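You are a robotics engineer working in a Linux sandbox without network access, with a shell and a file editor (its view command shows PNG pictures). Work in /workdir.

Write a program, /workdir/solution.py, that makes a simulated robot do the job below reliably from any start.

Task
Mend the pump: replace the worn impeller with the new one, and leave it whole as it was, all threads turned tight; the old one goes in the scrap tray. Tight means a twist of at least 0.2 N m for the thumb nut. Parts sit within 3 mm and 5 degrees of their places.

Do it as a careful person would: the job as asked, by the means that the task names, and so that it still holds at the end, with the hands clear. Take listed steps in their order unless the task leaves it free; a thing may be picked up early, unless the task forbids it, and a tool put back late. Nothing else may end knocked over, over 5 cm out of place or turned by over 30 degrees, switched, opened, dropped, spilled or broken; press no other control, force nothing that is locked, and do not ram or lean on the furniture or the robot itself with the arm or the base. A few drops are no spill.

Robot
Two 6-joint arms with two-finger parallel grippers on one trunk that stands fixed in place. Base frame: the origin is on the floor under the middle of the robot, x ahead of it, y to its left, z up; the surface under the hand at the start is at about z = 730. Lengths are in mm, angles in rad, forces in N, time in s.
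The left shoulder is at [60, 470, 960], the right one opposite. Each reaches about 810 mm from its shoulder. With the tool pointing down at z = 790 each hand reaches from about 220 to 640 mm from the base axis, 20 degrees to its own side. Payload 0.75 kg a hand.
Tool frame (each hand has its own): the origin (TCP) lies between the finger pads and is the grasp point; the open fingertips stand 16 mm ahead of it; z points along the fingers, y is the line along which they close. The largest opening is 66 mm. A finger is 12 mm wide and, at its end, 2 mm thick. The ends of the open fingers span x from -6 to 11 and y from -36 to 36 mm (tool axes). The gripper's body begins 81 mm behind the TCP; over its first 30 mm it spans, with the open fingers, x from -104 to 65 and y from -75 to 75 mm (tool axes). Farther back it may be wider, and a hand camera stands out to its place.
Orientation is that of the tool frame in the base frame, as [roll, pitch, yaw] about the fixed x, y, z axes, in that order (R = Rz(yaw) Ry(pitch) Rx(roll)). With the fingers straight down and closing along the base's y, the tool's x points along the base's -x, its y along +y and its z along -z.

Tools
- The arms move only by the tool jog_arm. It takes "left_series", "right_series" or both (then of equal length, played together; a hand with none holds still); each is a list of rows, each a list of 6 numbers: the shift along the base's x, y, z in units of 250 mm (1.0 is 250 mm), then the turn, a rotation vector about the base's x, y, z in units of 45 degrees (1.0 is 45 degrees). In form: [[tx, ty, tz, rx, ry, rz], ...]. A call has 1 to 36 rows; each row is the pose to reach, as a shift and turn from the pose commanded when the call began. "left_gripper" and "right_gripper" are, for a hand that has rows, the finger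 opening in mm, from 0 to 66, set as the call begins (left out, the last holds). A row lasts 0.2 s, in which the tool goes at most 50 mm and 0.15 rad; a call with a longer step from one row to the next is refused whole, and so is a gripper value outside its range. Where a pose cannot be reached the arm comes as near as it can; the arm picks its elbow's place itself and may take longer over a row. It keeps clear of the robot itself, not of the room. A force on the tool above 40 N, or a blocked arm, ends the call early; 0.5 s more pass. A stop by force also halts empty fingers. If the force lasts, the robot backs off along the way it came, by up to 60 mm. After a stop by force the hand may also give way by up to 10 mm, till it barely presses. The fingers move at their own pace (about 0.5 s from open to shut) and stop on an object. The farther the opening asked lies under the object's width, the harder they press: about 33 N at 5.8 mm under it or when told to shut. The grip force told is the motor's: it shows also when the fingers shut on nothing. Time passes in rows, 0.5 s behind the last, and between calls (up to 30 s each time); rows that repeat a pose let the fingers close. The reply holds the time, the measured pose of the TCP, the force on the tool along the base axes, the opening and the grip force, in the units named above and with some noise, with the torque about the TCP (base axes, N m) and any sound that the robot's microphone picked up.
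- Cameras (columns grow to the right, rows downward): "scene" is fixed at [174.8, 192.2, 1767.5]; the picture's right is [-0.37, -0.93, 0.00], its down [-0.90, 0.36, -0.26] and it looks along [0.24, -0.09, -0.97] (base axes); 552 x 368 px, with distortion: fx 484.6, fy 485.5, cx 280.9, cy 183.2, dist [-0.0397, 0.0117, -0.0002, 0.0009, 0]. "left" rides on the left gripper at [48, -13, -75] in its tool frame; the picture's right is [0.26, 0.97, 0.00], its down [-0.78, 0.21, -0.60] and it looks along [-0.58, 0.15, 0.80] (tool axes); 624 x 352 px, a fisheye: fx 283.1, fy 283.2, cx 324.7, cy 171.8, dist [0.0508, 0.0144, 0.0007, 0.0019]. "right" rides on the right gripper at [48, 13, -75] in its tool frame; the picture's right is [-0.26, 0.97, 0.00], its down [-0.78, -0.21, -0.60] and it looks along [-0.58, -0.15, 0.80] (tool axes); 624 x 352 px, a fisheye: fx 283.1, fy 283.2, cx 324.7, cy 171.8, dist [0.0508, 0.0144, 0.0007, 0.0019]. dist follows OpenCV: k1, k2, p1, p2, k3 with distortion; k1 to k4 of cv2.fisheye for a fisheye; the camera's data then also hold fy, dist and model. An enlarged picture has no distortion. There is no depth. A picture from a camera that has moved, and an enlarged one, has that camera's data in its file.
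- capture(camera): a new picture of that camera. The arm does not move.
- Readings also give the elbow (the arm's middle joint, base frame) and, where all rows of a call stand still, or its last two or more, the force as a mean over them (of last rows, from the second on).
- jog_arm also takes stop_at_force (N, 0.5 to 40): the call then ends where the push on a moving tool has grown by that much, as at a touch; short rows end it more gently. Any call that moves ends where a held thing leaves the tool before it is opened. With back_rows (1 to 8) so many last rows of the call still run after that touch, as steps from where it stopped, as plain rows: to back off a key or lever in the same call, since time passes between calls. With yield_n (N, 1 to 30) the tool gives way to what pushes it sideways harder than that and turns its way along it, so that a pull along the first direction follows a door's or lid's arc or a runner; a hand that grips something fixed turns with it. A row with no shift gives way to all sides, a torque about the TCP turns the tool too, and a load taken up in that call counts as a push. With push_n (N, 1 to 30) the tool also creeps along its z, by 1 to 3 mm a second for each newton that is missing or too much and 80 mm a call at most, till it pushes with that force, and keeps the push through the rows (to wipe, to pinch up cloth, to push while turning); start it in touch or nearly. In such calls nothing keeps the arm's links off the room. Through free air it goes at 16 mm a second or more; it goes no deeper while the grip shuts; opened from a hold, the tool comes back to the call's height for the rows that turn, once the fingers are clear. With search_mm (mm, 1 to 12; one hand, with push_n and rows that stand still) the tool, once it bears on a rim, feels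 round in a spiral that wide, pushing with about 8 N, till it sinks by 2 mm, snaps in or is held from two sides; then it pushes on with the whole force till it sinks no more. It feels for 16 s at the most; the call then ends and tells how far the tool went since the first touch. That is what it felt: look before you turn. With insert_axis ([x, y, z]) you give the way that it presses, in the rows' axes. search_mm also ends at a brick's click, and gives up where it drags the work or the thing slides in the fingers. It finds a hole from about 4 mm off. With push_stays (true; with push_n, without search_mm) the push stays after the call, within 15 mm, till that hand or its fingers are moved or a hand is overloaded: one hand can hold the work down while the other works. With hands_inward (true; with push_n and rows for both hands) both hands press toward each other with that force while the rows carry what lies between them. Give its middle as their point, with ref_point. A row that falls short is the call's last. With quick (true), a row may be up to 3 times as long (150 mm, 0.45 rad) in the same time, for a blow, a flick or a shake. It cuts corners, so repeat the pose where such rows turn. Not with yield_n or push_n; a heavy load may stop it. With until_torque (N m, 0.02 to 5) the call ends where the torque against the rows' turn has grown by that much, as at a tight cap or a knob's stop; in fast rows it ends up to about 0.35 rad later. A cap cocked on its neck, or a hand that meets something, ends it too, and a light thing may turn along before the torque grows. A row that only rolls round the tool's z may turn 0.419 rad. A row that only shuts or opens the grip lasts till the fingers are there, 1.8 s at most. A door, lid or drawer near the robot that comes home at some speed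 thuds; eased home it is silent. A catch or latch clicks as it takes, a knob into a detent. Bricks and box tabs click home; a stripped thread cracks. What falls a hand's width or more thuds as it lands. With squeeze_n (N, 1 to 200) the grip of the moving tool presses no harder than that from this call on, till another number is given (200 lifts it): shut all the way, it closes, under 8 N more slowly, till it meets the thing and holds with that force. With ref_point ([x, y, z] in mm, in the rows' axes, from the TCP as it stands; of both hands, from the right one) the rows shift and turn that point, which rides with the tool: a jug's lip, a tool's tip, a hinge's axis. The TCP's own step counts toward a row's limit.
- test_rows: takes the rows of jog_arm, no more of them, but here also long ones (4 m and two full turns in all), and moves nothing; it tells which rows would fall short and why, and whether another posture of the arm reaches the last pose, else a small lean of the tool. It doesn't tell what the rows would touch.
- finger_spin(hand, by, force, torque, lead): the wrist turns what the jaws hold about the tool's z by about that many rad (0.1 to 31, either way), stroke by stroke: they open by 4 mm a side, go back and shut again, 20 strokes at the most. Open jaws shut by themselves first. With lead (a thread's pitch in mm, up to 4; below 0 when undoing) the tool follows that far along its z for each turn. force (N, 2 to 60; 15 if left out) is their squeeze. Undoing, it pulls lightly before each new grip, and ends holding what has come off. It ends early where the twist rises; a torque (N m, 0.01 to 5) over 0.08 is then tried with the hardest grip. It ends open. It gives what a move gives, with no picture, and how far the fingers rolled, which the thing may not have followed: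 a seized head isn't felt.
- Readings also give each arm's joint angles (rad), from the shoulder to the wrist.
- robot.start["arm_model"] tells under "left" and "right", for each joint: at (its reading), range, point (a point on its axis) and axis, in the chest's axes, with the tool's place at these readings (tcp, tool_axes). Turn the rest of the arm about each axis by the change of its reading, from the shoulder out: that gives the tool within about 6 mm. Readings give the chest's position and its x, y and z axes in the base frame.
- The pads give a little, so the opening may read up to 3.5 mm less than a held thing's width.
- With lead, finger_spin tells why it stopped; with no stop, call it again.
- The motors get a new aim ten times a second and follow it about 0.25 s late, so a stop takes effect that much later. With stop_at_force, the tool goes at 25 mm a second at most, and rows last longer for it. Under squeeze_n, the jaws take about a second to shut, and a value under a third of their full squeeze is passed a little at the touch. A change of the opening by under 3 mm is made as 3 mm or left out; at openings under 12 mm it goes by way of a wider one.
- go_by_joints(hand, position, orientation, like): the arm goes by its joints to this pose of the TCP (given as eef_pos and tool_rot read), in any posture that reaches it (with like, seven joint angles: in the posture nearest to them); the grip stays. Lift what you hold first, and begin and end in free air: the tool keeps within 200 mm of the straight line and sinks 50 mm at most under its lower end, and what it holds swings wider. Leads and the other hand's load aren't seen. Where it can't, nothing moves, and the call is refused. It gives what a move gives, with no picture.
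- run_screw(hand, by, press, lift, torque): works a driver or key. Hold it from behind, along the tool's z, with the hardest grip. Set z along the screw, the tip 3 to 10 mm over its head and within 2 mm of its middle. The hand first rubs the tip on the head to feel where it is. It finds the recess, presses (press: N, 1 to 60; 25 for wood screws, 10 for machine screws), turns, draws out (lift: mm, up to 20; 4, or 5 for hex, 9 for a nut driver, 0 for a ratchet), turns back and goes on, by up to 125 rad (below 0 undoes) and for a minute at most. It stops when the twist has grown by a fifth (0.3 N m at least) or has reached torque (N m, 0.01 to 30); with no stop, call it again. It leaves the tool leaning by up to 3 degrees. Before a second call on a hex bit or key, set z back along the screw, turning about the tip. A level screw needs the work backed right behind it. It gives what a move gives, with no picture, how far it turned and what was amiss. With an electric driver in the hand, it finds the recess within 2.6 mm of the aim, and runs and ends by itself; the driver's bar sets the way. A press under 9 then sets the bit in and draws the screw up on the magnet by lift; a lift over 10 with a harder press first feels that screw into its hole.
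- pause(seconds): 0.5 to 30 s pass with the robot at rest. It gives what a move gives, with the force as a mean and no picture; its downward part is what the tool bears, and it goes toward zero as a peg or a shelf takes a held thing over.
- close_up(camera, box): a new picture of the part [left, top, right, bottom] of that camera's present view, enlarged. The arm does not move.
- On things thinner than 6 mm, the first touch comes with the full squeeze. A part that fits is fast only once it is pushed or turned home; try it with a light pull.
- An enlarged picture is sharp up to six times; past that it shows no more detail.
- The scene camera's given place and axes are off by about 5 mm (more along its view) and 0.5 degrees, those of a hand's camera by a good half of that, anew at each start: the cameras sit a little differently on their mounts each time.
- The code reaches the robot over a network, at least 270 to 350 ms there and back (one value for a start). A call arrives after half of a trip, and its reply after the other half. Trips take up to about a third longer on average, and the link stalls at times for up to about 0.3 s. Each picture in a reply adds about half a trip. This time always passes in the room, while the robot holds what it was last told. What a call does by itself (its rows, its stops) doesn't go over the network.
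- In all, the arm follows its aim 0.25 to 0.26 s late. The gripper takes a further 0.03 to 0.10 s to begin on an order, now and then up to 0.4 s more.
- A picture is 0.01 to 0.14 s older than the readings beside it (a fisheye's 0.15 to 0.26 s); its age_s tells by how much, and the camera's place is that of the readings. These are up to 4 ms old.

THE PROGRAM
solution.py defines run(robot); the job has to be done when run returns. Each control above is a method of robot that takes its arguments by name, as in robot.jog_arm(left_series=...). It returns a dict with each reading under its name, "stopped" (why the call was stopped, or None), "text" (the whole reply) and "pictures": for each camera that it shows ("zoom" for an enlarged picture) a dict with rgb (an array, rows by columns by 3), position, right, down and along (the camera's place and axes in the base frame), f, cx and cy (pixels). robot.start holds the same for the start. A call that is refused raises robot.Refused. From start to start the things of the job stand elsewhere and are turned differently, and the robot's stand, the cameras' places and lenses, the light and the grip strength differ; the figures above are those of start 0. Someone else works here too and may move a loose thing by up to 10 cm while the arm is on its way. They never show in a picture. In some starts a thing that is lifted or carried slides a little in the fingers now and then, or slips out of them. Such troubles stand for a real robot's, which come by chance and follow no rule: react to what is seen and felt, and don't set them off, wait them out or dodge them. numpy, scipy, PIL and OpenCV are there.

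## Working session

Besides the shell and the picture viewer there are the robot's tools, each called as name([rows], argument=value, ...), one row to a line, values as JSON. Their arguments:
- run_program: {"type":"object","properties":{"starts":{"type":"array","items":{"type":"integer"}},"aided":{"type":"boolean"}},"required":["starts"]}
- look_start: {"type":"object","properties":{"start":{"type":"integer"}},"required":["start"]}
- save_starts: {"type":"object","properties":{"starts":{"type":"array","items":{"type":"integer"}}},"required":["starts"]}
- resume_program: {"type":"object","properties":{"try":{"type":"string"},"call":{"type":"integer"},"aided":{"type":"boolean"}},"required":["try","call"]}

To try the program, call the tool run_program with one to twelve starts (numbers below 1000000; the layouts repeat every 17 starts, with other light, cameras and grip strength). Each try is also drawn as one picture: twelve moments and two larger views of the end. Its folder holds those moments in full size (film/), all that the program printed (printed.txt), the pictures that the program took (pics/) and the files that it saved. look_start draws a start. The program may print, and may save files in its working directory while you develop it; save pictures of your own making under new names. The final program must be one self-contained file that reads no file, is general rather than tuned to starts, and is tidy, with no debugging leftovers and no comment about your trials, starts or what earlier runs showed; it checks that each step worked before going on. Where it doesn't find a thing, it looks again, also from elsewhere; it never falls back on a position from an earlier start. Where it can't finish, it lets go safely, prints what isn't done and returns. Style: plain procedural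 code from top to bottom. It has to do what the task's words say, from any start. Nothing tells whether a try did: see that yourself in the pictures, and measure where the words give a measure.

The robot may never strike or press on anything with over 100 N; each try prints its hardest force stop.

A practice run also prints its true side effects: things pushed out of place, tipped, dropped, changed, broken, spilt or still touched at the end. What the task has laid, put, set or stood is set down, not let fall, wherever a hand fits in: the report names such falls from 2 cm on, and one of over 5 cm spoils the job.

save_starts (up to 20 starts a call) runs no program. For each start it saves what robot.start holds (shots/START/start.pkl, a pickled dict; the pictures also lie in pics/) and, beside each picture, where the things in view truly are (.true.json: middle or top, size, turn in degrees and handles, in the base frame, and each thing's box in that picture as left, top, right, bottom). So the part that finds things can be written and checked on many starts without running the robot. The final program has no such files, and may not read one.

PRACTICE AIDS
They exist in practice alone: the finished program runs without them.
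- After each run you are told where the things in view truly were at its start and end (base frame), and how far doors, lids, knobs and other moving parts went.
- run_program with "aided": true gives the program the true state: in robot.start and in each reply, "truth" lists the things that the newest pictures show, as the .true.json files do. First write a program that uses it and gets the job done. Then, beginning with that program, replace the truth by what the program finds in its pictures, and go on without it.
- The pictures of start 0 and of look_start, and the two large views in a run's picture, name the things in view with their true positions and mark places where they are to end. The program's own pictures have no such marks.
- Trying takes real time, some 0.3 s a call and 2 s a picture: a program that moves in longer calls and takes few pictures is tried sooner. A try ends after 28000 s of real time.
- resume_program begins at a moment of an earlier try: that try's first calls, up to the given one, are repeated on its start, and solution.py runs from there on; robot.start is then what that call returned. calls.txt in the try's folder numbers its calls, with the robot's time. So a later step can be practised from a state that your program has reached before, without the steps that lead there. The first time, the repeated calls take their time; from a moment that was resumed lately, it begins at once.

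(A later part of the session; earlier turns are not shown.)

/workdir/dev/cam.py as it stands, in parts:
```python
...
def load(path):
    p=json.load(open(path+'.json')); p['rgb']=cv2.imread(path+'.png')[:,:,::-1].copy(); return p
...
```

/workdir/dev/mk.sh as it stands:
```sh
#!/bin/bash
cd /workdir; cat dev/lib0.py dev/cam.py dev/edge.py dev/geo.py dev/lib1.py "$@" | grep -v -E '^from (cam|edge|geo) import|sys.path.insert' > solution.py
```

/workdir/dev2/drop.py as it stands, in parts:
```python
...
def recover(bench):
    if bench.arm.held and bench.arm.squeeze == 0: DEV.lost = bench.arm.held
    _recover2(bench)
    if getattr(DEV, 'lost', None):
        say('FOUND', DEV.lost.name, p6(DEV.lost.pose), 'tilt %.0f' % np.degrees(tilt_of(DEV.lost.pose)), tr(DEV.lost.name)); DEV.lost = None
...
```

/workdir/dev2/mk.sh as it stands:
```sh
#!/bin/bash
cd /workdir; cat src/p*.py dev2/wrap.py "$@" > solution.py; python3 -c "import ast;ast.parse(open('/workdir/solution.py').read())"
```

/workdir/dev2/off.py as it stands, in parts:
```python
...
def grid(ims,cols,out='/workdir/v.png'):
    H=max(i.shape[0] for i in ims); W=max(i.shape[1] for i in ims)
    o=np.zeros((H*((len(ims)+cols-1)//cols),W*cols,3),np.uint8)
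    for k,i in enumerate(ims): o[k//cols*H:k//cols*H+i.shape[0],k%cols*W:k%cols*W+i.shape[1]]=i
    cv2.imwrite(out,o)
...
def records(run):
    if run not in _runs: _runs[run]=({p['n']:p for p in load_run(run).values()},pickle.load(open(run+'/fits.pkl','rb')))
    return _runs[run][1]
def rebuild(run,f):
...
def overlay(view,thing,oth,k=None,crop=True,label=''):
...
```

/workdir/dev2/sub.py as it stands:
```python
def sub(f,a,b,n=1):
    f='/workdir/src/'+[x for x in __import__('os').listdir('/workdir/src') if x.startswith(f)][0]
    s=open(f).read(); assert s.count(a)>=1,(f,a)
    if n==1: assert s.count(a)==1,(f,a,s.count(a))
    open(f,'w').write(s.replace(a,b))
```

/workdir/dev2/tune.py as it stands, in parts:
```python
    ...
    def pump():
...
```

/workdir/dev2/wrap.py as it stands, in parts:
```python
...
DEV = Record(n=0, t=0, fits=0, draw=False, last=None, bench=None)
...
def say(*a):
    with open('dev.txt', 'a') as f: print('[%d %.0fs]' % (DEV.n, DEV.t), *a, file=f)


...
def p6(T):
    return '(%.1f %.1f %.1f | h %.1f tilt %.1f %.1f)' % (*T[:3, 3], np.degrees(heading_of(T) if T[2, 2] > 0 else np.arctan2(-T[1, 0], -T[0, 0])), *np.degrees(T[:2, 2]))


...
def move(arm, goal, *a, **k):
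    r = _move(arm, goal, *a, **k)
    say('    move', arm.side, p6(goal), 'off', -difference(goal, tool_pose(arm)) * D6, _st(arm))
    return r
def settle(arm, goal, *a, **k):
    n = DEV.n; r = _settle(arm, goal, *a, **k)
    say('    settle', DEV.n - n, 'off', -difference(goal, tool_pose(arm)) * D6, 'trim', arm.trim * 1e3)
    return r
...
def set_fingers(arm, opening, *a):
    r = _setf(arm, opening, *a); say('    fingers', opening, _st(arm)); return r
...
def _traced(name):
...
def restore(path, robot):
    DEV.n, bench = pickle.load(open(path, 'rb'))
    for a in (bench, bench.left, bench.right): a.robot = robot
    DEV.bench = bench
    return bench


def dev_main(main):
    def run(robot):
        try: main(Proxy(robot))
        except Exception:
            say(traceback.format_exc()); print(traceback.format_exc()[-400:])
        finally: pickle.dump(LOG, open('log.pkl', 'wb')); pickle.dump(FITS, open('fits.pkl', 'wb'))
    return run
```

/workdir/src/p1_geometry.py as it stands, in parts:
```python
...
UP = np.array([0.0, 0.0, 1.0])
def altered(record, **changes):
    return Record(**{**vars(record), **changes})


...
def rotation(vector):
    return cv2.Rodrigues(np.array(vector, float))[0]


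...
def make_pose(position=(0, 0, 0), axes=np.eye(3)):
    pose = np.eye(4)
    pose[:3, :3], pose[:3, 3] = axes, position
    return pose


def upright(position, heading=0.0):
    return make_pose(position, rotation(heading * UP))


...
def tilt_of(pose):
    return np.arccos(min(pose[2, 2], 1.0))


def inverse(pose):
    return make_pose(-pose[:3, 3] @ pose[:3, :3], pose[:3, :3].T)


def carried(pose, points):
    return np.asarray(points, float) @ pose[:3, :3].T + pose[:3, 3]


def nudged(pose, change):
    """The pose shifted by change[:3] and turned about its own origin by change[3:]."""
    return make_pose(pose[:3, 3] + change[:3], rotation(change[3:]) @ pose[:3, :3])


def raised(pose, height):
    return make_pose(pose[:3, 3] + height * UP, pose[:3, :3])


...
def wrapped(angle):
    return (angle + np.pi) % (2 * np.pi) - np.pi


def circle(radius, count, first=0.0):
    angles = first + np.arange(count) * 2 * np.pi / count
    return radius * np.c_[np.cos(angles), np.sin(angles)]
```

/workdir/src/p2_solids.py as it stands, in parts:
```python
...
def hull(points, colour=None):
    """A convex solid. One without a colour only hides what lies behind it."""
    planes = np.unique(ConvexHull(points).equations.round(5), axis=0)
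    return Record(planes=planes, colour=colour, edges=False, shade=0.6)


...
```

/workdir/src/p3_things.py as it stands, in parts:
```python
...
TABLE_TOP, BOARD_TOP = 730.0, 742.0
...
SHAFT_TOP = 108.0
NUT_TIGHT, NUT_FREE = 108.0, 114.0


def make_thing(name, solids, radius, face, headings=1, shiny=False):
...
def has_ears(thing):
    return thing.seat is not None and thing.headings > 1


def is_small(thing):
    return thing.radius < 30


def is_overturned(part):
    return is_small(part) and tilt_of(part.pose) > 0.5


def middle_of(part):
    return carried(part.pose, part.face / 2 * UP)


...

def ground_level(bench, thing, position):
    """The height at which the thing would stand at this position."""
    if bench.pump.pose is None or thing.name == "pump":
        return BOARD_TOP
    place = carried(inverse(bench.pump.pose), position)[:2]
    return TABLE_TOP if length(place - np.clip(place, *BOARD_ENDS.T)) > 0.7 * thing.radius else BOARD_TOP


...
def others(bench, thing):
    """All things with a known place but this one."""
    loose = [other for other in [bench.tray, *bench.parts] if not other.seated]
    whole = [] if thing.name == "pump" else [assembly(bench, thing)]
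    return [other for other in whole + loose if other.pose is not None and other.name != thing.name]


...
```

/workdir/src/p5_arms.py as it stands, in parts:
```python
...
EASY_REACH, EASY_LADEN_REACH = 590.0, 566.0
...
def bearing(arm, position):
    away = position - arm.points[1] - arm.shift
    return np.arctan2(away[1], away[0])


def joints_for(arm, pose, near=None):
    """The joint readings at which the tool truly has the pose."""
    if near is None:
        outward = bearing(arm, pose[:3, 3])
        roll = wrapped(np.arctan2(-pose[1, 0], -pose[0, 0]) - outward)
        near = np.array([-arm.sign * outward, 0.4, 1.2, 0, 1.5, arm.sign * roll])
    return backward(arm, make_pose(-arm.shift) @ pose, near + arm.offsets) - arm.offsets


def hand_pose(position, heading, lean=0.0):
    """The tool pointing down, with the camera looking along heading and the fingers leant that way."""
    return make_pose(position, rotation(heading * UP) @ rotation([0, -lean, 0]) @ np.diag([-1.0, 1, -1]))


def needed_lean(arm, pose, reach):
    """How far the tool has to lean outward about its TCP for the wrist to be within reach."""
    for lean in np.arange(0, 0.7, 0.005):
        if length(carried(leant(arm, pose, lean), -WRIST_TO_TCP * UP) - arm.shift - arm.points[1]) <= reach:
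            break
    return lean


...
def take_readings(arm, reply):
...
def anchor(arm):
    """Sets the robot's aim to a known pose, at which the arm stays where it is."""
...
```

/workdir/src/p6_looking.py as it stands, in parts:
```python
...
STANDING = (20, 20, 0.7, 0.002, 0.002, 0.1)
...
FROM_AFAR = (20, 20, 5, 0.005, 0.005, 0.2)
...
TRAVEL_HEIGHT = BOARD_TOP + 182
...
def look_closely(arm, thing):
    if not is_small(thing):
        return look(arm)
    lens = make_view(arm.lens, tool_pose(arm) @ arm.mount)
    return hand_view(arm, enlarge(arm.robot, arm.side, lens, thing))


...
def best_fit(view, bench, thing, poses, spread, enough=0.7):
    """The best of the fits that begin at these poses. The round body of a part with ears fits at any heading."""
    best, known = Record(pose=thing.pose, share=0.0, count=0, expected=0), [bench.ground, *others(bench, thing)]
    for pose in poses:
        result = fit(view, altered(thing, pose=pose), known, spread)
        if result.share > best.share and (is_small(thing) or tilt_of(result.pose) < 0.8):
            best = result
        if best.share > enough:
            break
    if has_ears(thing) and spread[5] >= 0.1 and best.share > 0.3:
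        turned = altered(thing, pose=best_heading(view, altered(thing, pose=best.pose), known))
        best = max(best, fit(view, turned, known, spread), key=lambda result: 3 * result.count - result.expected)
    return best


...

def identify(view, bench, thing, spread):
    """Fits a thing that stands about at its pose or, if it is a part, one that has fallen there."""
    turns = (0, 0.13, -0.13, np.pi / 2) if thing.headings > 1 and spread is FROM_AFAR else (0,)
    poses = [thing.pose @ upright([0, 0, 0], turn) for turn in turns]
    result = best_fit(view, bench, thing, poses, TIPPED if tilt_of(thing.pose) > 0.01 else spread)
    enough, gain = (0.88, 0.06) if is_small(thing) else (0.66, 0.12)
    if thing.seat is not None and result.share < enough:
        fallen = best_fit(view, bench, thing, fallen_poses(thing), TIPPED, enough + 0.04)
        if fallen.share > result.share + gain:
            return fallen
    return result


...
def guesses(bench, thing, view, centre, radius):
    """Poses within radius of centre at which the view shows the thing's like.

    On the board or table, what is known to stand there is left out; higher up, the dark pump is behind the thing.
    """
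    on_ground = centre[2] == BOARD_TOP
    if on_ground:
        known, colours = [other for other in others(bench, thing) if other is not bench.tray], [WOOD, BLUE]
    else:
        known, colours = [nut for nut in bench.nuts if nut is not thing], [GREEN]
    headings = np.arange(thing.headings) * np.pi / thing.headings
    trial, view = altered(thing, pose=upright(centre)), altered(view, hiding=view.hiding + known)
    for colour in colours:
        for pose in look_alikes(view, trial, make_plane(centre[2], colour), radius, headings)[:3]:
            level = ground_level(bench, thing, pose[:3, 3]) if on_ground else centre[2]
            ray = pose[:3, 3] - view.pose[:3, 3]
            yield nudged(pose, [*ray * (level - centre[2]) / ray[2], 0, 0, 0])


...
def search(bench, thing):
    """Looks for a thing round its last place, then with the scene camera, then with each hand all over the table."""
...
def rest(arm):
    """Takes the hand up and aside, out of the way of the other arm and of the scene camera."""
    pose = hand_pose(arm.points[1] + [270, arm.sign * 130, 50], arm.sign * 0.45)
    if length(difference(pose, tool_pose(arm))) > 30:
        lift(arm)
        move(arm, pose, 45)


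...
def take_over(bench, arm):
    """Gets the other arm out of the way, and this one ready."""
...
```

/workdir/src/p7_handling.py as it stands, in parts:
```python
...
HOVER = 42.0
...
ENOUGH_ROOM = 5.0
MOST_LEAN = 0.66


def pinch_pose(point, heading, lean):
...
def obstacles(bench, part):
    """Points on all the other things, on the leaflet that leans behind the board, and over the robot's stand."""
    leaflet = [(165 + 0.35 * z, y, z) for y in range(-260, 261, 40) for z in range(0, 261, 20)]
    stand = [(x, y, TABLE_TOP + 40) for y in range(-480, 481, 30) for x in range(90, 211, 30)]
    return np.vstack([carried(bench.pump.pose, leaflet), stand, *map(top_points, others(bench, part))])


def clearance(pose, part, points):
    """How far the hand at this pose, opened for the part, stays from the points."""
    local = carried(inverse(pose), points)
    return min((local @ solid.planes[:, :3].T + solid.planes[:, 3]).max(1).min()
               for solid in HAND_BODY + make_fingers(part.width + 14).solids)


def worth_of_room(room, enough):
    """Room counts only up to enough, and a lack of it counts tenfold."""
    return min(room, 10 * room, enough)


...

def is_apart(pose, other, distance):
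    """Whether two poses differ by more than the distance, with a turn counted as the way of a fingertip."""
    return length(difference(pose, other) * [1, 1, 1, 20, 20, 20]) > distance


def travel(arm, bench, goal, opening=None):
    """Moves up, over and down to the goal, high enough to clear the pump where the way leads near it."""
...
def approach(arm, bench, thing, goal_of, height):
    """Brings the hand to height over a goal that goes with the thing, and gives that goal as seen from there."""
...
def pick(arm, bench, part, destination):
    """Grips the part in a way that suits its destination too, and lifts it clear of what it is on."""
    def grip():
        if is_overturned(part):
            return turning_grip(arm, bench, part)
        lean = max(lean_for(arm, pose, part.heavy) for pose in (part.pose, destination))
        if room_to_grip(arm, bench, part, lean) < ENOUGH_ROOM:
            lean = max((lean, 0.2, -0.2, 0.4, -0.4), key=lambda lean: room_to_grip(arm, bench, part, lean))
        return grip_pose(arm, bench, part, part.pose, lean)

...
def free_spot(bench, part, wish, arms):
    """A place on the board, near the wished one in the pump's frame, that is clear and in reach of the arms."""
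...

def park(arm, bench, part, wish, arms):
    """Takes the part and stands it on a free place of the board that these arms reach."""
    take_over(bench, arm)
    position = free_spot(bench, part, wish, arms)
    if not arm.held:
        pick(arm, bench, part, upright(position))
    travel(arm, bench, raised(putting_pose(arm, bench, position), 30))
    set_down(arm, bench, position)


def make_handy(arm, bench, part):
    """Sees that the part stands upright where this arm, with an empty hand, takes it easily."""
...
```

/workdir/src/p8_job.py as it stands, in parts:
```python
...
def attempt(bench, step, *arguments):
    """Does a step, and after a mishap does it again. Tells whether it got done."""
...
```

View /workdir/v.png

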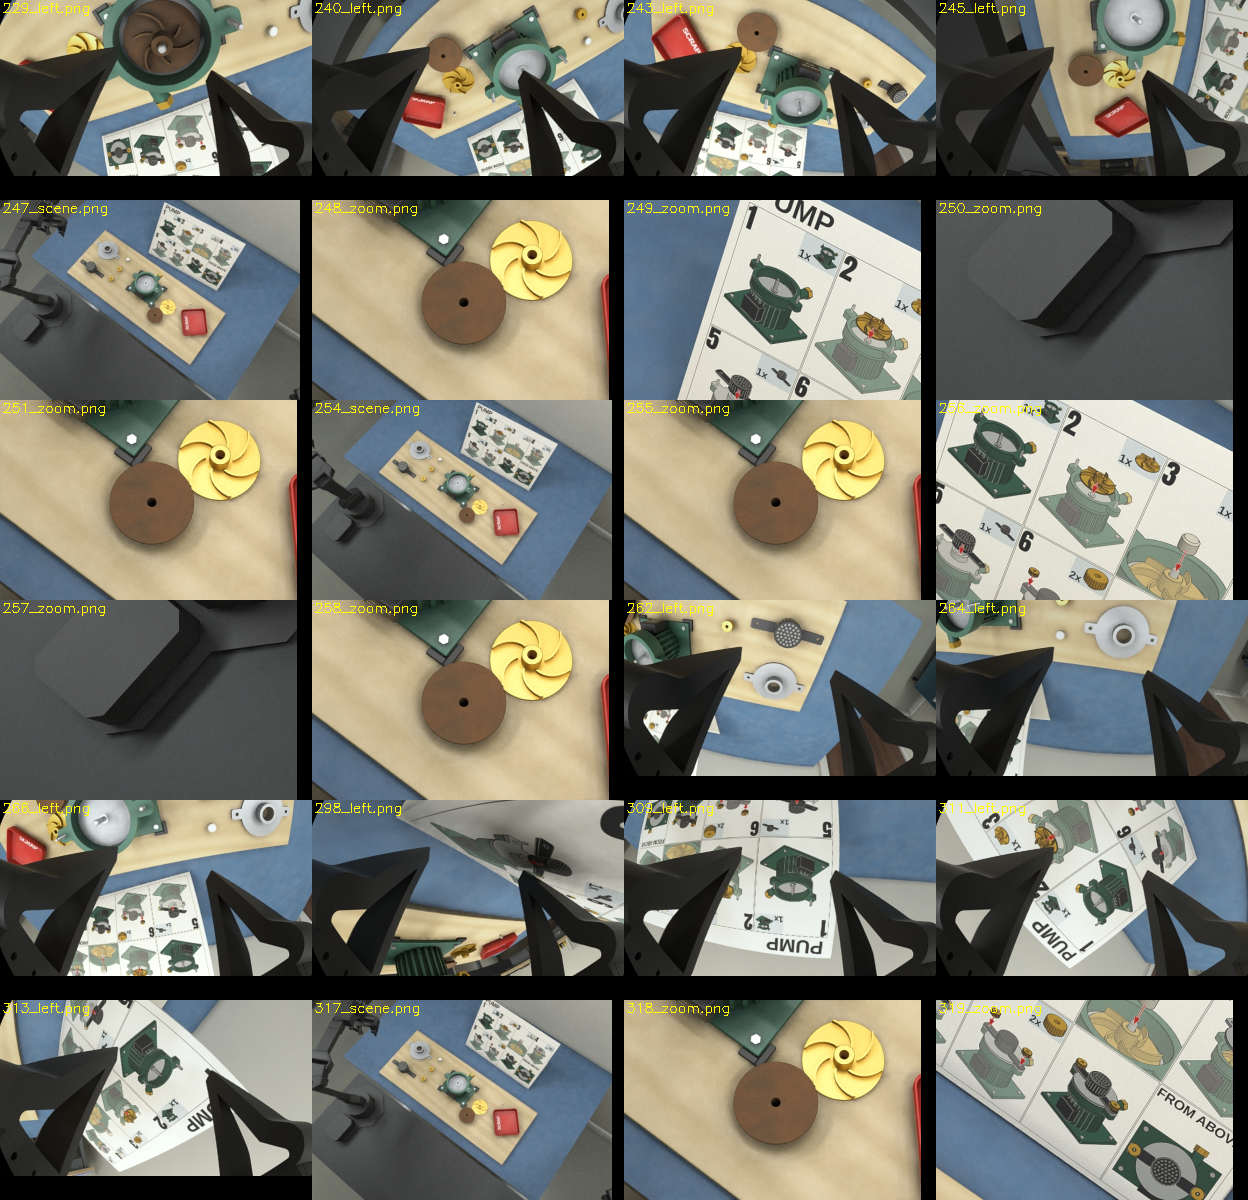

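```bash
cd /workdir; cat dev2/x17.py; echo ------; cat dev2/drop.py; echo -----; sed -n 120,160p dev2/wrap.py; python3 - <<'EOF'
import json,glob,pickle
import numpy as np
seen={}
for run in sorted(glob.glob('runs/04[5-9]_*')):
    try: L=pickle.load(open(run+'/log.pkl','rb'))
    except Exception: continue
    n=int(run.split('start')[1]); P=None; Lf=None
    for l in L:
        for t in l['r'].get('truth',[]) or []:
            if t['name']=='pump cover' and P is None: P=t['centre']
            if t['name']=='leaflet' and Lf is None: Lf=t
    if P and Lf: seen[n]=(n%17,np.round(np.array(Lf['centre'])-P).tolist(),Lf.get('size'),Lf['yaw'],Lf['tilt'])
for n in sorted(seen,key=lambda n:n%17): print(n,*seen[n])
EOF
```

```text
def experiment(robot):
    bench = restore(STATE, robot)
    arm = bench.left; nut = bench.nuts[0]
    take_readings(arm, robot.start)
    goal = reach_nut(arm, bench, nut)
    for off in [(0, 0, 0), (0, 0, -3), (0, 0, -6), (0, 2, 3), (0, 2, 0)]:
        roll(arm, 0.0, NUT_OPEN)
        g = make_pose(goal[:3, 3] + off, tool_pose(arm)[:3, :3])
        centre(arm, g)
        print('off', off, 'at', (tool_pose(arm)[:3, 3] - bench.pump.pose[:3, 3]).round(1))
        p0 = tool_pose(arm)[:3, 3]; out = []
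        for a in np.arange(-0.25, -2.9, -0.25):
            roll(arm, a)
            d = tool_pose(arm)[:3, 3] - p0
            out.append('%.0f:%.0f,%.0f,%.0f/%.2f' % (np.degrees(np.arctan2(*tool_pose(arm)[1::-1, 1])), *d, arm.torque @ tool_pose(arm)[:3, 2]))
            if length(d) > 5:
                robot.close_up(camera='left', box=[200, 40, 450, 240]); break
        print(' '.join(out))
STATE='/workdir/runs/043_start1010/state_01.pkl'
run = dev_main(experiment)
------

# ---- drop injector
RNG = np.random.default_rng()
DROP = Record(at=None, rows=0, step=-1, p=0.85)
_play = play
def play(arm, aims, opening=None):
    if arm.held and DROP.step != DEV.step:
        DROP.step, DROP.rows = DEV.step, 0
        DROP.at = None if RNG.random() > (0.35 if arm.held.name in ('hub cap', 'strainer') else 0.8) else int(RNG.integers(3, 14) if RNG.random() < 0.2 else RNG.integers(10, 40))
    if arm.held and DROP.at is not None and is_small(arm.held) and DEV.step in (8, 11) and not getattr(arm.held, 'tumbled', 0):
        if tool_pose(arm)[2, 3] < 900: return _play(arm, aims, opening)
        part, DROP.at = arm.held, None; part.tumbled = 1
        here = tool_pose(arm)
        move(arm, turning_pose(arm, here[:3, 3], 0)); move(arm, turning_pose(arm, here[:3, 3] - 40 * UP, -RNG.uniform(1.1, 1.55)))
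        say('DROP', part.name, 'row', 0, 'from', p6(inverse(DEV.bench.pump.pose) @ part.pose))
        arm.held = None; set_fingers(arm, 40); move(arm, here)
        arm.held = part; part.pose = tool_pose(arm) @ arm.grasp; arm.squeeze = 0
        raise RuntimeError("the %s slipped out of the fingers" % part.name)
    if not arm.held or DROP.at is None or DROP.rows + len(aims) < DROP.at:
        DROP.rows += len(aims)
        return _play(arm, aims, opening)
    k, DROP.at = max(DROP.at - DROP.rows, 1), None
    _play(arm, aims[:k], opening)
    part = arm.held
    say('DROP', part.name, 'row', DROP.rows + k, 'from', p6(inverse(DEV.bench.pump.pose) @ part.pose))
    arm.held = None
    _play(arm, [aims[min(k + i, len(aims) - 1)] for i in (0, 1, 1)], arm.width + 5)
    if part.width < 60: send(arm, np.zeros((1, 6)), arm.aim, max(part.width + 3, arm.width))
    arm.held = part; part.pose = tool_pose(arm) @ arm.grasp
    arm.squeeze = 0
    raise RuntimeError("the %s slipped out of the fingers" % part.name)
_recover2 = recover
def recover(bench):
    if bench.arm.held and bench.arm.squeeze == 0: DEV.lost = bench.arm.held
    _recover2(bench)
    if getattr(DEV, 'lost', None):
        say('FOUND', DEV.lost.name, p6(DEV.lost.pose), 'tilt %.0f' % np.degrees(tilt_of(DEV.lost.pose)), tr(DEV.lost.name)); DEV.lost = None
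run = dev_main(run)
-----
def dev_main(main):
    def run(robot):
        try: main(Proxy(robot))
        except Exception:
            say(traceback.format_exc()); print(traceback.format_exc()[-400:])
        finally: pickle.dump(LOG, open('log.pkl', 'wb')); pickle.dump(FITS, open('fits.pkl', 'wb'))
    return run
153 0 [307.0, 25.0, 11.0] [420.0, 193.0, 265.0] -80.0 0
170 0 [306.0, 25.0, 11.0] [420.0, 193.0, 265.0] -80.0 0
154 1 [286.0, -67.0, 11.0] [420.0, 193.0, 265.0] -94.0 0
171 1 [286.0, -67.0, 11.0] [420.0, 193.0, 265.0] -94.0 0
138 2 [309.0, -21.0, 11.0] [420.0, 193.0, 265.0] -99.0 0
155 2 [309.0, -22.0, 11.0] [420.0, 193.0, 265.0] -99.0 0
172 2 [309.0, -21.0, 11.0] [420.0, 193.0, 265.0] -99.0 0
139 3 [262.0, 6.0, 11.0] [420.0, 193.0, 265.0] -87.0 0
156 3 [262.0, 6.0, 11.0] [420.0, 193.0, 265.0] -88.0 0
173 3 [262.0, 6.0, 11.0] [420.0, 193.0, 265.0] -88.0 0
140 4 [285.0, -99.0, 11.0] [420.0, 193.0, 265.0] -87.0 0
157 4 [285.0, -99.0, 11.0] [420.0, 193.0, 265.0] -87.0 0
174 4 [285.0, -99.0, 11.0] [420.0, 193.0, 265.0] -87.0 0
141 5 [284.0, -20.0, 11.0] [420.0, 193.0, 265.0] -86.0 0
158 5 [284.0, -20.0, 11.0] [420.0, 193.0, 265.0] -86.0 0
175 5 [284.0, -20.0, 11.0] [420.0, 193.0, 265.0] -86.0 0
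142 6 [278.0, 85.0, 11.0] [420.0, 193.0, 265.0] -87.0 0
159 6 [278.0, 85.0, 11.0] [420.0, 193.0, 265.0] -87.0 0
1010 7 [297.0, 1.0, 11.0] [420.0, 193.0, 265.0] -93.0 0
143 7 [297.0, 1.0, 11.0] [420.0, 193.0, 265.0] -93.0 0
160 7 [297.0, 1.0, 11.0] [420.0, 193.0, 265.0] -93.0 0
144 8 [269.0, 32.0, 11.0] [420.0, 193.0, 265.0] -94.0 0
161 8 [269.0, 31.0, 11.0] [420.0, 193.0, 265.0] -94.0 0
145 9 [291.0, -16.0, 11.0] [420.0, 193.0, 265.0] -99.0 0
162 9 [291.0, -16.0, 11.0] [420.0, 193.0, 265.0] -99.0 0
146 10 [283.0, -81.0, 11.0] [420.0, 193.0, 265.0] -83.0 0
163 10 [283.0, -81.0, 11.0] [420.0, 193.0, 265.0] -83.0 0
147 11 [282.0, 3.0, 11.0] [420.0, 193.0, 265.0] -90.0 0
164 11 [282.0, 3.0, 11.0] [420.0, 193.0, 265.0] -90.0 0
148 12 [291.0, -80.0, 11.0] [420.0, 193.0, 265.0] -85.0 0
165 12 [291.0, -80.0, 11.0] [420.0, 193.0, 265.0] -85.0 0
149 13 [292.0, 29.0, 11.0] [420.0, 193.0, 265.0] -90.0 0
166 13 [292.0, 29.0, 11.0] [420.0, 193.0, 265.0] -90.0 0
150 14 [303.0, -8.0, 11.0] [420.0, 193.0, 265.0] -96.0 0
167 14 [303.0, -8.0, 11.0] [420.0, 193.0, 265.0] -96.0 0
151 15 [293.0, 0.0, 11.0] [420.0, 193.0, 265.0] -79.0 0
168 15 [293.0, 0.0, 11.0] [420.0, 193.0, 265.0] -79.0 0
152 16 [286.0, 16.0, 11.0] [420.0, 193.0, 265.0] -99.0 0
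169 16 [286.0, 16.0, 11.0] [420.0, 193.0, 265.0] -99.0 0
```

```bash
cd /workdir; python3 - <<'EOF'
import pickle,numpy as np,glob
s=pickle.load(open('shots/0/start.pkl','rb'))
m=s['arm_model']['left']
print(np.round(m['range'],2)); print(np.round(m['axis'],2)); print(np.round(m['point']))
for n,name in((168,'worn impeller'),(175,'worn impeller'),(169,'pump cover'),(173,'pump cover'),(172,'inlet strainer')):
    L=pickle.load(open('runs/049_start%d/log.pkl'%n,'rb'))
    last=None
    for l in L:
        for t in l['r'].get('truth',[]) or []:
            if t['name']==name and t['tilt']>60:
                k=(t['centre'],t['yaw'],t['tilt'])
                if k!=last: print(n,l['n'],name,k)
                last=k
EOF
for n in 168 175 169 173 172; do grep -n "DROP\|CHECKPOINT" runs/049_start$n/dev.txt | tail -3; done; cat dev2/x16.py | head -30
```

```text
[[-3.05  3.05]
 [-1.82  1.22]
 [ 0.    0.  ]
 [ 0.03  3.11]
 [-3.05  3.05]
 [-1.83  2.2 ]
 [-3.05  3.05]]
[[ 0.    0.   -1.  ]
 [ 0.31  0.95  0.  ]
 [ 0.    0.    0.  ]
 [ 0.31  0.95  0.  ]
 [-0.94  0.31 -0.16]
 [ 0.31  0.95 -0.  ]
 [ 0.01 -0.    1.  ]]
[[ 60. 470. -48.]
 [ 60. 470.   0.]
 [ 60. 470.   0.]
 [ 81. 463. 305.]
 [269. 401. 338.]
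 [362. 370. 354.]
 [361. 371. 249.]]
168 234 worn impeller ([308.0, -1.0, 753.0], 25.0, 177)
168 235 worn impeller ([308.0, 0.0, 753.0], 25.0, 180)
175 209 worn impeller ([304.0, 11.0, 753.0], -5.0, 178)
175 210 worn impeller ([304.0, 11.0, 753.0], -5.0, 180)
169 411 pump cover ([564.0, 189.0, 754.0], -63.0, 180)
173 372 pump cover ([592.0, 235.0, 754.0], -46.0, 180)
172 599 inlet strainer ([405.0, 244.0, 769.0], -108.0, 90)
692:[222 504s] CHECKPOINT 06 call 222
706:[233 526s] DROP worn impeller row 22 from (-65.6 -60.7 153.9 | h -9.8 tilt -0.0 -0.2)
1907:[428 998s] CHECKPOINT 07 call 428
372:[199 453s] CHECKPOINT 06 call 199
385:[208 474s] DROP worn impeller row 21 from (-67.0 -60.0 150.4 | h -9.9 tilt 0.2 -0.2)
1780:[371 938s] CHECKPOINT 07 call 371
623:[396 838s] CHECKPOINT 09 call 396
640:[410 869s] DROP cover row 24 from (12.3 92.7 154.7 | h -0.2 tilt 0.5 0.1)
6160:[706 2076s] CHECKPOINT 10 call 706
547:[358 833s] CHECKPOINT 09 call 358
564:[371 864s] DROP cover row 24 from (16.7 92.7 154.7 | h -0.1 tilt 0.5 -0.1)
3089:[554 1578s] CHECKPOINT 10 call 554
679:[583 1202s] CHECKPOINT 10 call 583
695:[598 1237s] DROP strainer row 26 from (-27.5 96.3 148.2 | h 0.0 tilt 0.3 -0.4)
4189:[797 2113s] CHECKPOINT 11 call 797

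def experiment(robot):
    bench = restore(STATE, robot)
    take_readings(bench.left, robot.start)
    DEV.step = 8
    for s in [(install, bench.cover), (install, bench.strainer), (fasten, bench.nuts[0]), (fasten, bench.nuts[1]), (withdraw,)]:
        print(attempt(bench, *s))
STATE='/workdir/runs/038_start104/state_09.pkl'
run = dev_main(experiment)
```

```bash
cd /workdir; python3 - <<'EOF'
exec(open('dev2/sub.py').read())
sub('p3','''def is_overturned(part):
    return is_small(part) and tilt_of(part.pose) > 0.5
''','''def is_overturned(part):
    return tilt_of(part.pose) > (0.5 if is_small(part) else 2.0)


def is_on_back(part):
    return is_overturned(part) and not is_small(part)
''')
sub('p3','''NUT_TIGHT, NUT_FREE = 108.0, 114.0
''','''NUT_TIGHT, NUT_FREE = 108.0, 114.0
LEAFLET = [(165 + 0.35 * z, y, z) for y in range(-260, 261, 40) for z in range(0, 261, 20)]
''')
sub('p3','''def ground_level(bench''','''def make_leaflet(pump_pose):
    """The space in which the leaflet leans behind the board."""
    return Record(solids=[hull([*LEAFLET, *np.add(LEAFLET, (200, 0, 0))])], pose=pump_pose)


def ground_level(bench''')
sub('p7','''    leaflet = [(165 + 0.35 * z, y, z) for y in range(-260, 261, 40) for z in range(0, 261, 20)]
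''','')
sub('p7','carried(bench.pump.pose, leaflet)','carried(bench.pump.pose, LEAFLET)')
sub('p6','''    On the board or table, what is known to stand there is left out; higher up, the dark pump is behind the thing.
    """
''','''    The leaflet with its drawings is left out, and so is what is known to stand on the board or table.
    Higher up, the thing is seen against the dark pump.
    """
''')
sub('p6','''    headings = np.arange(thing.headings) * np.pi / thing.headings
''','''    if bench.pump.pose is not None:
        known.append(make_leaflet(bench.pump.pose))
    headings = np.arange(thing.headings) * np.pi / thing.headings
''')
sub('p6','''        if result.share > best.share and (is_small(thing) or tilt_of(result.pose) < 0.8):''','''        if result.share > best.share and (is_small(thing) or abs(result.pose[2, 2]) > 0.7):''')
sub('p6','''def identify(view''','''def on_its_back(bench, part):
    """The pose of the part when it lies upside down on the ground at its place."""
    height = ground_level(bench, part, part.pose[:3, 3]) + max(solid.high for solid in part.solids)
    return make_pose([*part.pose[:2, 3], height], rotation([np.pi, 0, 0]))


def identify(view''')
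sub('p6','''        if fallen.share > result.share + gain:
''','''        if not is_small(thing):
            turned = best_fit(view, bench, thing, [on_its_back(bench, thing)], STANDING)
            fallen = max(fallen, turned, key=lambda result: result.share)
        if fallen.share > result.share + gain:
''')
sub('p7','''MOST_LEAN = 0.66
''','''MOST_LEAN = 0.66
RIM_LEAN = 0.8
''')
sub('p7','''def is_apart(''','''def rim_pose(arm, bench, part, centre, distance, sides, ears=np.zeros(3)):
    """The hand leant toward the centre from a distance, with the finger given by one of the sides uppermost.

    It comes from where it has most room, is within reach and is not in line with ears.
    """
    points, choices = obstacles(bench, part), []
    for turn, side in ((turn, side) for turn in np.arange(-1.8, 1.81, 0.12) for side in sides if turn * side > -1.1):
        heading = bearing(arm, centre) + turn
        way = np.r_[circle(1, 1, heading)[0], 0]
        pose = nudged(hand_pose(centre - distance * way, heading - side * np.pi / 2),
                      np.r_[0, 0, 0, RIM_LEAN * np.cross(way, UP)])
        merit = (worth_of_room(clearance(pose, altered(part, width=14), points), 15) - 2 * abs(turn)
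                 - 200 * needed_lean(arm, pose, EASY_REACH) - 200 * max(abs(way @ ears) - 0.8, 0))
        choices.append((merit, pose))
    merit, pose = max(choices, key=lambda choice: choice[0])
    if merit < -40:
        raise RuntimeError("there is no room to turn the %s over" % part.name)
    return pose


def is_apart(''')
sub('p7','''    def grip():
        if is_overturned(part):
''','''    def grip():
        if is_on_back(part):
            raise RuntimeError("the %s lies on its back" % part.name)
        if is_overturned(part):
''')
sub('p7','''def park(arm, bench, part, wish, arms):
    """Takes the part and stands it on a free place of the board that these arms reach."""
    take_over(bench, arm)
    position = free_spot(bench, part, wish, arms)
''','''def turn_over(arm, bench, part, position):
    """Pinches the rim of a part that lies on its back, rolls the hand round, and lays it down at the position."""
    def rim_grip():
        if not is_on_back(part):
            raise RuntimeError("the %s is not on its back after all" % part.name)
        return rim_pose(arm, bench, part, part.pose[:3, 3] + 5 * UP, radius, (1, -1), has_ears(part) * part.pose[:3, 1])

    radius = part.solids[0].radius
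    grip = approach(arm, bench, part, rim_grip, HOVER)
    goal = rim_pose(arm, bench, part, position + 2 * radius * np.cos(RIM_LEAN) * UP,
                    radius * (2 * np.sin(RIM_LEAN) - 1), [-np.sign(grip[2, 1])])
    move(arm, grip @ make_pose(-20 * UP), 20, 28)
    move(arm, grip, 4)
    settle(arm, grip)
    set_fingers(arm, 0)
    move(arm, raised(grip, 60), 5, free=False)
    move(arm, raised(grip, TRAVEL_HEIGHT + 40 - grip[2, 3]), 25)
    travel(arm, bench, raised(goal, 25))
    move(arm, goal, 4, free=False)
    set_fingers(arm, 66)
    move(arm, goal @ make_pose(-40 * UP), 6, free=False)
    part.pose = upright(position)
    search(bench, part)


def park(arm, bench, part, wish, arms):
    """Takes the part and stands it on a free place of the board that these arms reach."""
    take_over(bench, arm)
    position = free_spot(bench, part, wish, arms)
    if is_on_back(part):
        turn_over(arm, bench, part, position)
        return
''')
EOF
cat > dev2/t_back.py <<'EOF'
exec(open('/workdir/dev2/off.py').read())
ims=[]
for n,name,n0,st in((168,'worn impeller',234,'06'),(175,'worn impeller',209,'06'),(169,'cover',411,'09'),(173,'cover',372,'09')):
    run='runs/049_start%d'%n
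    F=[f for f in records(run) if f['name']==name and f['n']>n0]
    for k in sorted(set(f['n'] for f in F))[:3]:
        f=[f for f in F if f['n']==k][0]
        v,b,t=rebuild(run,f); t=[p for p in b.parts if p.name==name][0]
        if v.camera=='scene': continue
        for p in list(guesses(b,t,v,np.r_[t.pose[:2,3],BOARD_TOP],150))[:2]:
            r=identify(v,b,altered(t,pose=p),FROM_AFAR)
            print(n,k,np.round(p[:3,3]),'->',round(r.share,2),r.count,np.round(r.pose[:3,3]),round(tilt_of(r.pose),2),f['truth'])
            if r.share>0.5 and tilt_of(r.pose)>2: best=r; ims.append(overlay(v,altered(t,pose=r.pose),[b.ground,*others(b,t)],label='%d %.2f'%(n,r.share))); break
    _,B=pickle.load(open(run+'/state_%s.pkl'%st,'rb'))
    part=[p for p in B.parts if p.name==name][0]; part.pose=best.pose; part.seated=False
    for arm in(B.left,B.right):
        try:
            R=part.solids[0].radius
            g=rim_pose(arm,B,part,part.pose[:3,3]+5*UP,R,(1,-1),has_ears(part)*part.pose[:3,1])
            pos=free_spot(B,part,carried(inverse(B.pump.pose),part.pose[:3,3])[:2],[arm])
            q=rim_pose(arm,B,part,pos+2*R*np.cos(RIM_LEAN)*UP,R*(2*np.sin(RIM_LEAN)-1),[-np.sign(g[2,1])])
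            for x in(g,q): print('   ',arm.side,np.round(x[:3,3]),x[:3,2],'joints',joints_for(arm,x),'clear %.1f'%clearance(x,altered(part,width=14),obstacles(B,part)),needed_lean(arm,x,EASY_REACH))
        except RuntimeError as e: print('   ',arm.side,e)
grid([cv2.resize(i,None,fx=.6,fy=.6) for i in ims],4)
EOF
time python3 dev2/t_back.py
```

```text
168 238 [307.   3. 742.] -> 0.91 117 [305.   6. 764.] 3.14 [(308.0, 0.0, 753.0, 25.0, 180)]
168 240 [310.   6. 742.] -> 0.97 131 [305.   6. 764.] 3.14 [(308.0, 0.0, 753.0, 25.0, 180)]
168 242 [307.   3. 742.] -> 0.89 114 [306.   6. 764.] 3.14 [(308.0, 0.0, 753.0, 25.0, 180)]
    left [286.  41. 769.] [ 0.35 -0.63 -0.7 ] joints [ 1.05  0.59  2.09  0.04 -0.29  1.66] clear 4.2 0.0
    left [316. 256. 798.] [ 0.56 -0.45 -0.7 ] joints [ 0.67  0.28  2.66  0.04 -0.55 -1.49] clear 20.2 0.0
    right [280. -24. 769.] [ 0.47  0.54 -0.7 ] joints [ 1.22  0.6   2.05 -2.38  0.38  1.1 ] clear -1.9 0.0
    right [ 445. -102.  798.] [ 0.05  0.72 -0.7 ] joints [ 0.54  0.68  1.72  1.28  0.66 -0.43] clear 14.9 0.0
175 213 [303.   5. 742.] -> 0.89 116 [297.  11. 764.] 3.14 [(304.0, 11.0, 753.0, -5.0, 180)]
175 215 [303.  11. 742.] -> 0.96 132 [297.  10. 764.] 3.14 [(304.0, 11.0, 753.0, -5.0, 180)]
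175 217 [300.   8. 742.] -> 0.95 123 [298.  11. 764.] 3.14 [(304.0, 11.0, 753.0, -5.0, 180)]
    left [284.  48. 769.] [ 0.25 -0.67 -0.7 ] joints [ 1.04  0.58  2.12  2.72  0.38 -4.48] clear 3.8 0.0
    left [311. 249. 798.] [ 0.53 -0.48 -0.7 ] joints [ 0.74  0.28  2.67 -0.06 -0.61  1.59] clear 17.8 0.0
    right [276. -23. 769.] [ 0.39  0.6  -0.7 ] joints [ 1.17  0.6   2.07  0.4  -0.34 -1.83] clear -0.2 0.0
    right [390. -50. 798.] [ 0.71  0.12 -0.7 ] joints [ 1.13  0.68  1.71 -1.28  0.66  3.57] clear 14.9 0.0
169 419 [562. 187. 742.] -> 0.8 132 [565. 189. 766.] 3.14 [(564.0, 189.0, 754.0, -63.0, 180)]
    left [516. 216. 771.] [ 0.63 -0.35 -0.7 ] joints [ 0.52  0.64  1.95 -0.06 -0.22  1.62] clear 5.7 0.0
    left [480. 380. 820.] [ 0.7  -0.15 -0.7 ] joints [ 0.23  0.33  2.33 -0.05 -0.29 -1.53] clear 32.7 0.0
    right there is no room to turn the cover over
173 376 [597. 236. 742.] -> 0.76 128 [592. 237. 766.] 3.14 [(592.0, 235.0, 754.0, -46.0, 180)]
173 378 [291. 329. 742.] -> 0.08 17 [282. 337. 742.] 0.0 [(592.0, 235.0, 754.0, -46.0, 180)]
173 378 [597. 236. 742.] -> 0.78 152 [592. 237. 766.] 3.14 [(592.0, 235.0, 754.0, -46.0, 180)]
173 380 [597. 229. 742.] -> 0.85 146 [593. 237. 766.] 3.14 [(592.0, 235.0, 754.0, -46.0, 180)]
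    left [582. 292. 771.] [ 0.14 -0.7  -0.7 ] joints [ 0.09  0.88  1.41  1.02  0.93 -3.53] clear 15.7 0.0
    left [528. 430. 820.] [ 0.71 -0.07 -0.7 ] joints [ 0.1   0.39  2.2  -0.03 -0.24  1.6 ] clear 33.0 0.0
    right there is no room to turn the cover over
real	1m0.861s
user	0m58.583s
sys	0m0.300s
```

View /workdir/v.png

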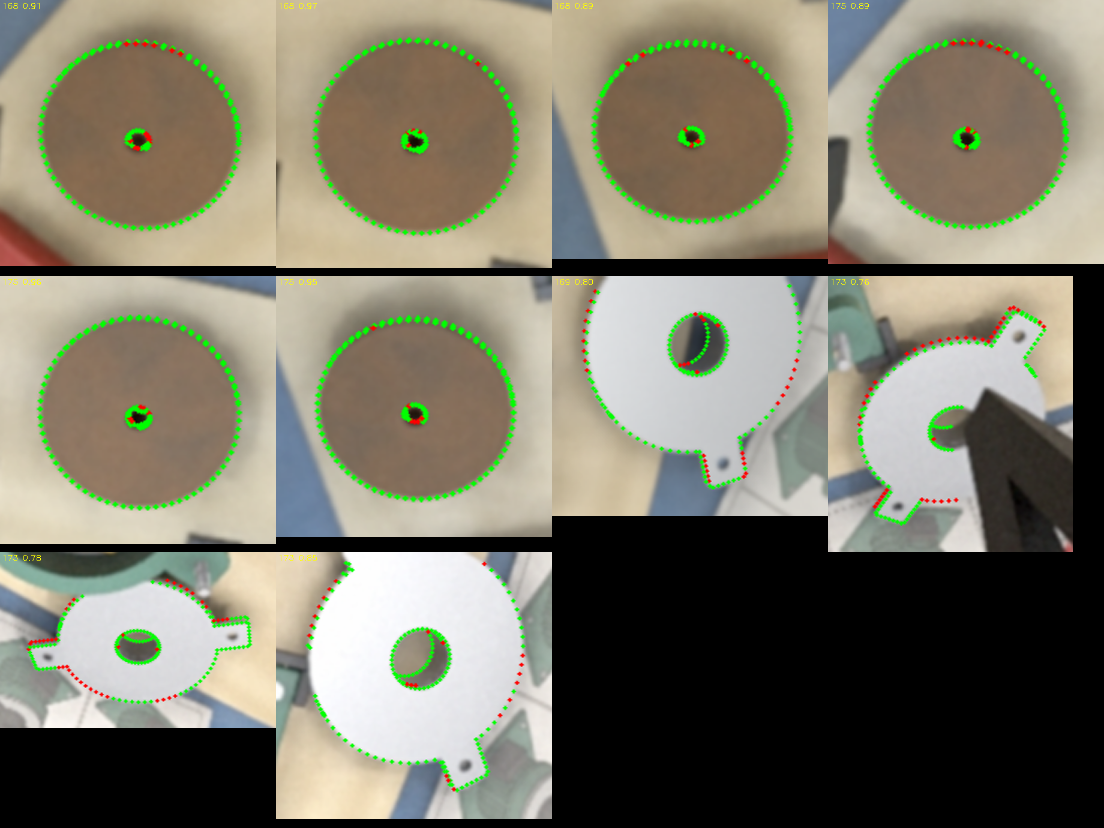

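```bash
cd /workdir; python3 - <<'EOF'
exec(open('dev2/sub.py').read())
sub('p5','''    """The joint readings at which the tool truly has the pose."""
    if near is None:
        outward = bearing(arm, pose[:3, 3])
        roll = wrapped(np.arctan2(-pose[1, 0], -pose[0, 0]) - outward)
        near = np.array([-arm.sign * outward, 0.4, 1.2, 0, 1.5, arm.sign * roll])
    return''','''    """The joint readings at which the tool truly has the pose: near the given ones, or with the forearm upright."""
    if near is None:
        outward = bearing(arm, pose[:3, 3])
        roll = wrapped(np.arctan2(-pose[1, 0], -pose[0, 0]) - outward)
        near = joints_for(arm, pose, np.array([-arm.sign * outward, 0.4, 1.2, 0, 1.5, arm.sign * roll]))
        if np.cos(near[3]) < 0:
            near[3:] = near[3] + np.pi, -near[4], near[5] + np.pi
        near = wrapped(near)
    return''')
sub('p7','''    It comes from where it has most room, is within reach and is not in line with ears.
    """
    points, choices = obstacles(bench, part), []
    for turn, side in ((turn, side) for turn in np.arange(-1.8, 1.81, 0.12) for side in sides if turn * side > -1.1):
''','''    It comes from where it has room, is within reach, keeps the wrist bent and is not in line with ears.
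    """
    points, choices = obstacles(bench, part), []
    for turn, side in ((turn, side) for turn in np.arange(-1.8, 1.81, 0.12) for side in sides):
''')
sub('p7','''        merit = (worth_of_room(clearance(pose, altered(part, width=14), points), 15) - 2 * abs(turn)
                 - 200 * needed_lean(arm, pose, EASY_REACH) - 200 * max(abs(way @ ears) - 0.8, 0))
        choices.append((merit, pose))
    merit, pose = max(choices, key=lambda choice: choice[0])
    if merit < -40:
''','''        twist, bend, roll = joints_for(arm, pose)[3:]
        faults = [needed_lean(arm, pose, EASY_REACH), abs(way @ ears) - 0.8, 0.2 - abs(bend), abs(roll) - 2.7]
        room = worth_of_room(clearance(pose, altered(part, width=14), points), 10)
        choices.append((room - 3 * abs(twist) + 8 * min(bend, 0.6) - 200 * max(0, *faults), pose))
    merit, pose = max(choices, key=lambda choice: choice[0])
    if merit < -40:
''')
EOF
time python3 dev2/t_back.py | grep -v -- "->"
cat > dev2/x18.py <<'EOF'

CASES = {168: ('06', 'worn', (308, 0)), 175: ('06', 'worn', (304, 11)), 169: ('09', 'cover', (540, 200)), 173: ('09', 'cover', (520, 230))}
for _n in ('turn_over',): _traced(_n)
_move2 = move
def move(arm, goal, *a, **k):
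    r = _move2(arm, goal, *a, **k); say('      joints', arm.joints, 'aim', arm.aim)
    if getattr(DEV, 'film', 0) and goal[2, 2] > -0.8 and goal[2, 3] < 860: arm.robot.capture(camera=arm.side)
    return r
def experiment(robot):
    st, name, place = CASES[CASE]
    bench = restore('/workdir/runs/049_start%d/state_%s.pkl' % (CASE, st), robot)
    arm, part = bench.left, getattr(bench, name)
    for a in (bench.left, bench.right):
        if a.side + '_tool_rot' in robot.start: take_readings(a, robot.start)
    anchor(arm)
    part.seated = False; part.pose = upright([*place, BOARD_TOP]); bench.missing = part; DEV.film = 1
    recover(bench)
    say('FOUND', p6(part.pose), tilt_of(part.pose))
    print(attempt(bench, lambda bench: make_handy(arm, bench, part)), p6(part.pose), tilt_of(part.pose))
    rest(arm); robot.capture(camera='scene')
run = dev_main(experiment)
EOF
echo "CASE=168" > /tmp/c.py; dev2/mk.sh /tmp/c.py dev2/x18.py; sed -n 228,238p runs/049_start168/calls.txt
```

```text
    left [286.  41. 769.] [ 0.35 -0.63 -0.7 ] joints [ 1.05  0.59  2.09  0.04 -0.29  1.66] clear 4.2 0.0
    left [319. 232. 798.] [ 0.46  0.55 -0.7 ] joints [ 1.09  0.58  1.92 -0.75  1.21  1.01] clear 13.6 0.0
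    right [343.  -8. 769.] [-0.67  0.26 -0.7 ] joints [0.78 1.22 0.69 0.71 1.62 2.6 ] clear 9.0 0.0
    right [433. -74. 798.] [ 0.57 -0.44 -0.7 ] joints [ 1.08  0.98  1.07 -0.81  1.35 -2.68] clear 15.1 0.0
    left [284.  48. 769.] [ 0.25 -0.67 -0.7 ] joints [ 1.04  0.58  2.12 -0.42 -0.37 -1.34] clear 3.8 0.0
    left [337. 249. 798.] [-0.53 -0.48 -0.7 ] joints [ 0.33  0.61  1.86  0.67  1.24 -0.95] clear 13.3 0.0
    right [334.  -8. 769.] [-0.64  0.33 -0.7 ] joints [0.78 1.11 0.91 0.75 1.47 2.6 ] clear 4.4 0.0
    right [418. -62. 798.] [-0.42  0.58 -0.7 ] joints [ 0.58  0.92  1.2   0.86  1.23 -0.44] clear 19.5 0.0
    left [516. 216. 771.] [ 0.63 -0.35 -0.7 ] joints [ 0.52  0.64  1.95 -0.06 -0.22  1.62] clear 5.7 0.0
    left [515. 396. 820.] [-0.31 -0.65 -0.7 ] joints [-0.08  0.86  1.25  0.6   1.56  2.44] clear 52.8 0.0
    right there is no room to turn the cover over
    left [582. 292. 771.] [ 0.14 -0.7  -0.7 ] joints [0.09 0.88 1.41 1.02 0.93 2.75] clear 15.7 0.0
    left [560. 451. 820.] [-0.23 -0.68 -0.7 ] joints [-0.2   0.98  1.01  0.64  1.63 -0.63] clear 46.7 0.0
    right there is no room to turn the cover over
228 516.3 s jog_arm
229 517.8 s jog_arm
230 519.4 s jog_arm
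231 522.6 s jog_arm
232 524.7 s jog_arm
233 526.3 s jog_arm
234 527.7 s jog_arm
235 528.7 s jog_arm
236 530.3 s jog_arm
237 532.5 s jog_arm
238 532.9 s capture
real	1m2.663s
user	1m1.734s
sys	0m0.234s
```

resume_program(try="049_start168", call=235, aided=true)

```text
start 168: the program ran to its end; ended at 596 s after 33 calls; force stops 0; side effects: none; picture: runs/051_start168/film.png
truly, at the start (base frame, mm): new impeller middle [477.0, -29.0, 753.0], turned -11.0 degrees; pump cover middle [429.0, 130.0, 852.0], turned -90.0 degrees; inlet strainer middle [429.0, 130.0, 863.0], turned -90.0 degrees; thumb nut middle [429.0, 196.0, 858.0], turned -90.0 degrees; thumb nut middle [429.0, 64.0, 858.0], turned -90.0 degrees; scrap tray top [339.0, -140.0, 746.0], turned -90.0 degrees; scrap tray middle [339.0, -140.0, 754.0], turned -90.0 degrees; coolant pump middle [436.0, 130.0, 802.0], turned -90.0 degrees; pump board middle [409.0, 130.0, 742.0], turned -90.0 degrees
truly, at the end (base frame, mm): new impeller middle [477.0, -29.0, 753.0], turned -11.0 degrees; pump cover middle [481.0, 434.0, 754.0], turned -90.0 degrees; inlet strainer middle [349.0, 435.0, 759.0], turned -90.0 degrees; hub cap middle [502.0, 310.0, 749.0], turned -56.0 degrees; thumb nut middle [430.0, 310.0, 750.0], turned -163.0 degrees; thumb nut middle [300.0, 308.0, 750.0], turned -113.0 degrees; worn impeller middle [341.0, 249.0, 756.0], turned -31.0 degrees; scrap tray top [339.0, -140.0, 746.0], turned -90.0 degrees
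True (338.8 254.5 741.7 | h -0.0 tilt 0.0 0.0) 0.0
```

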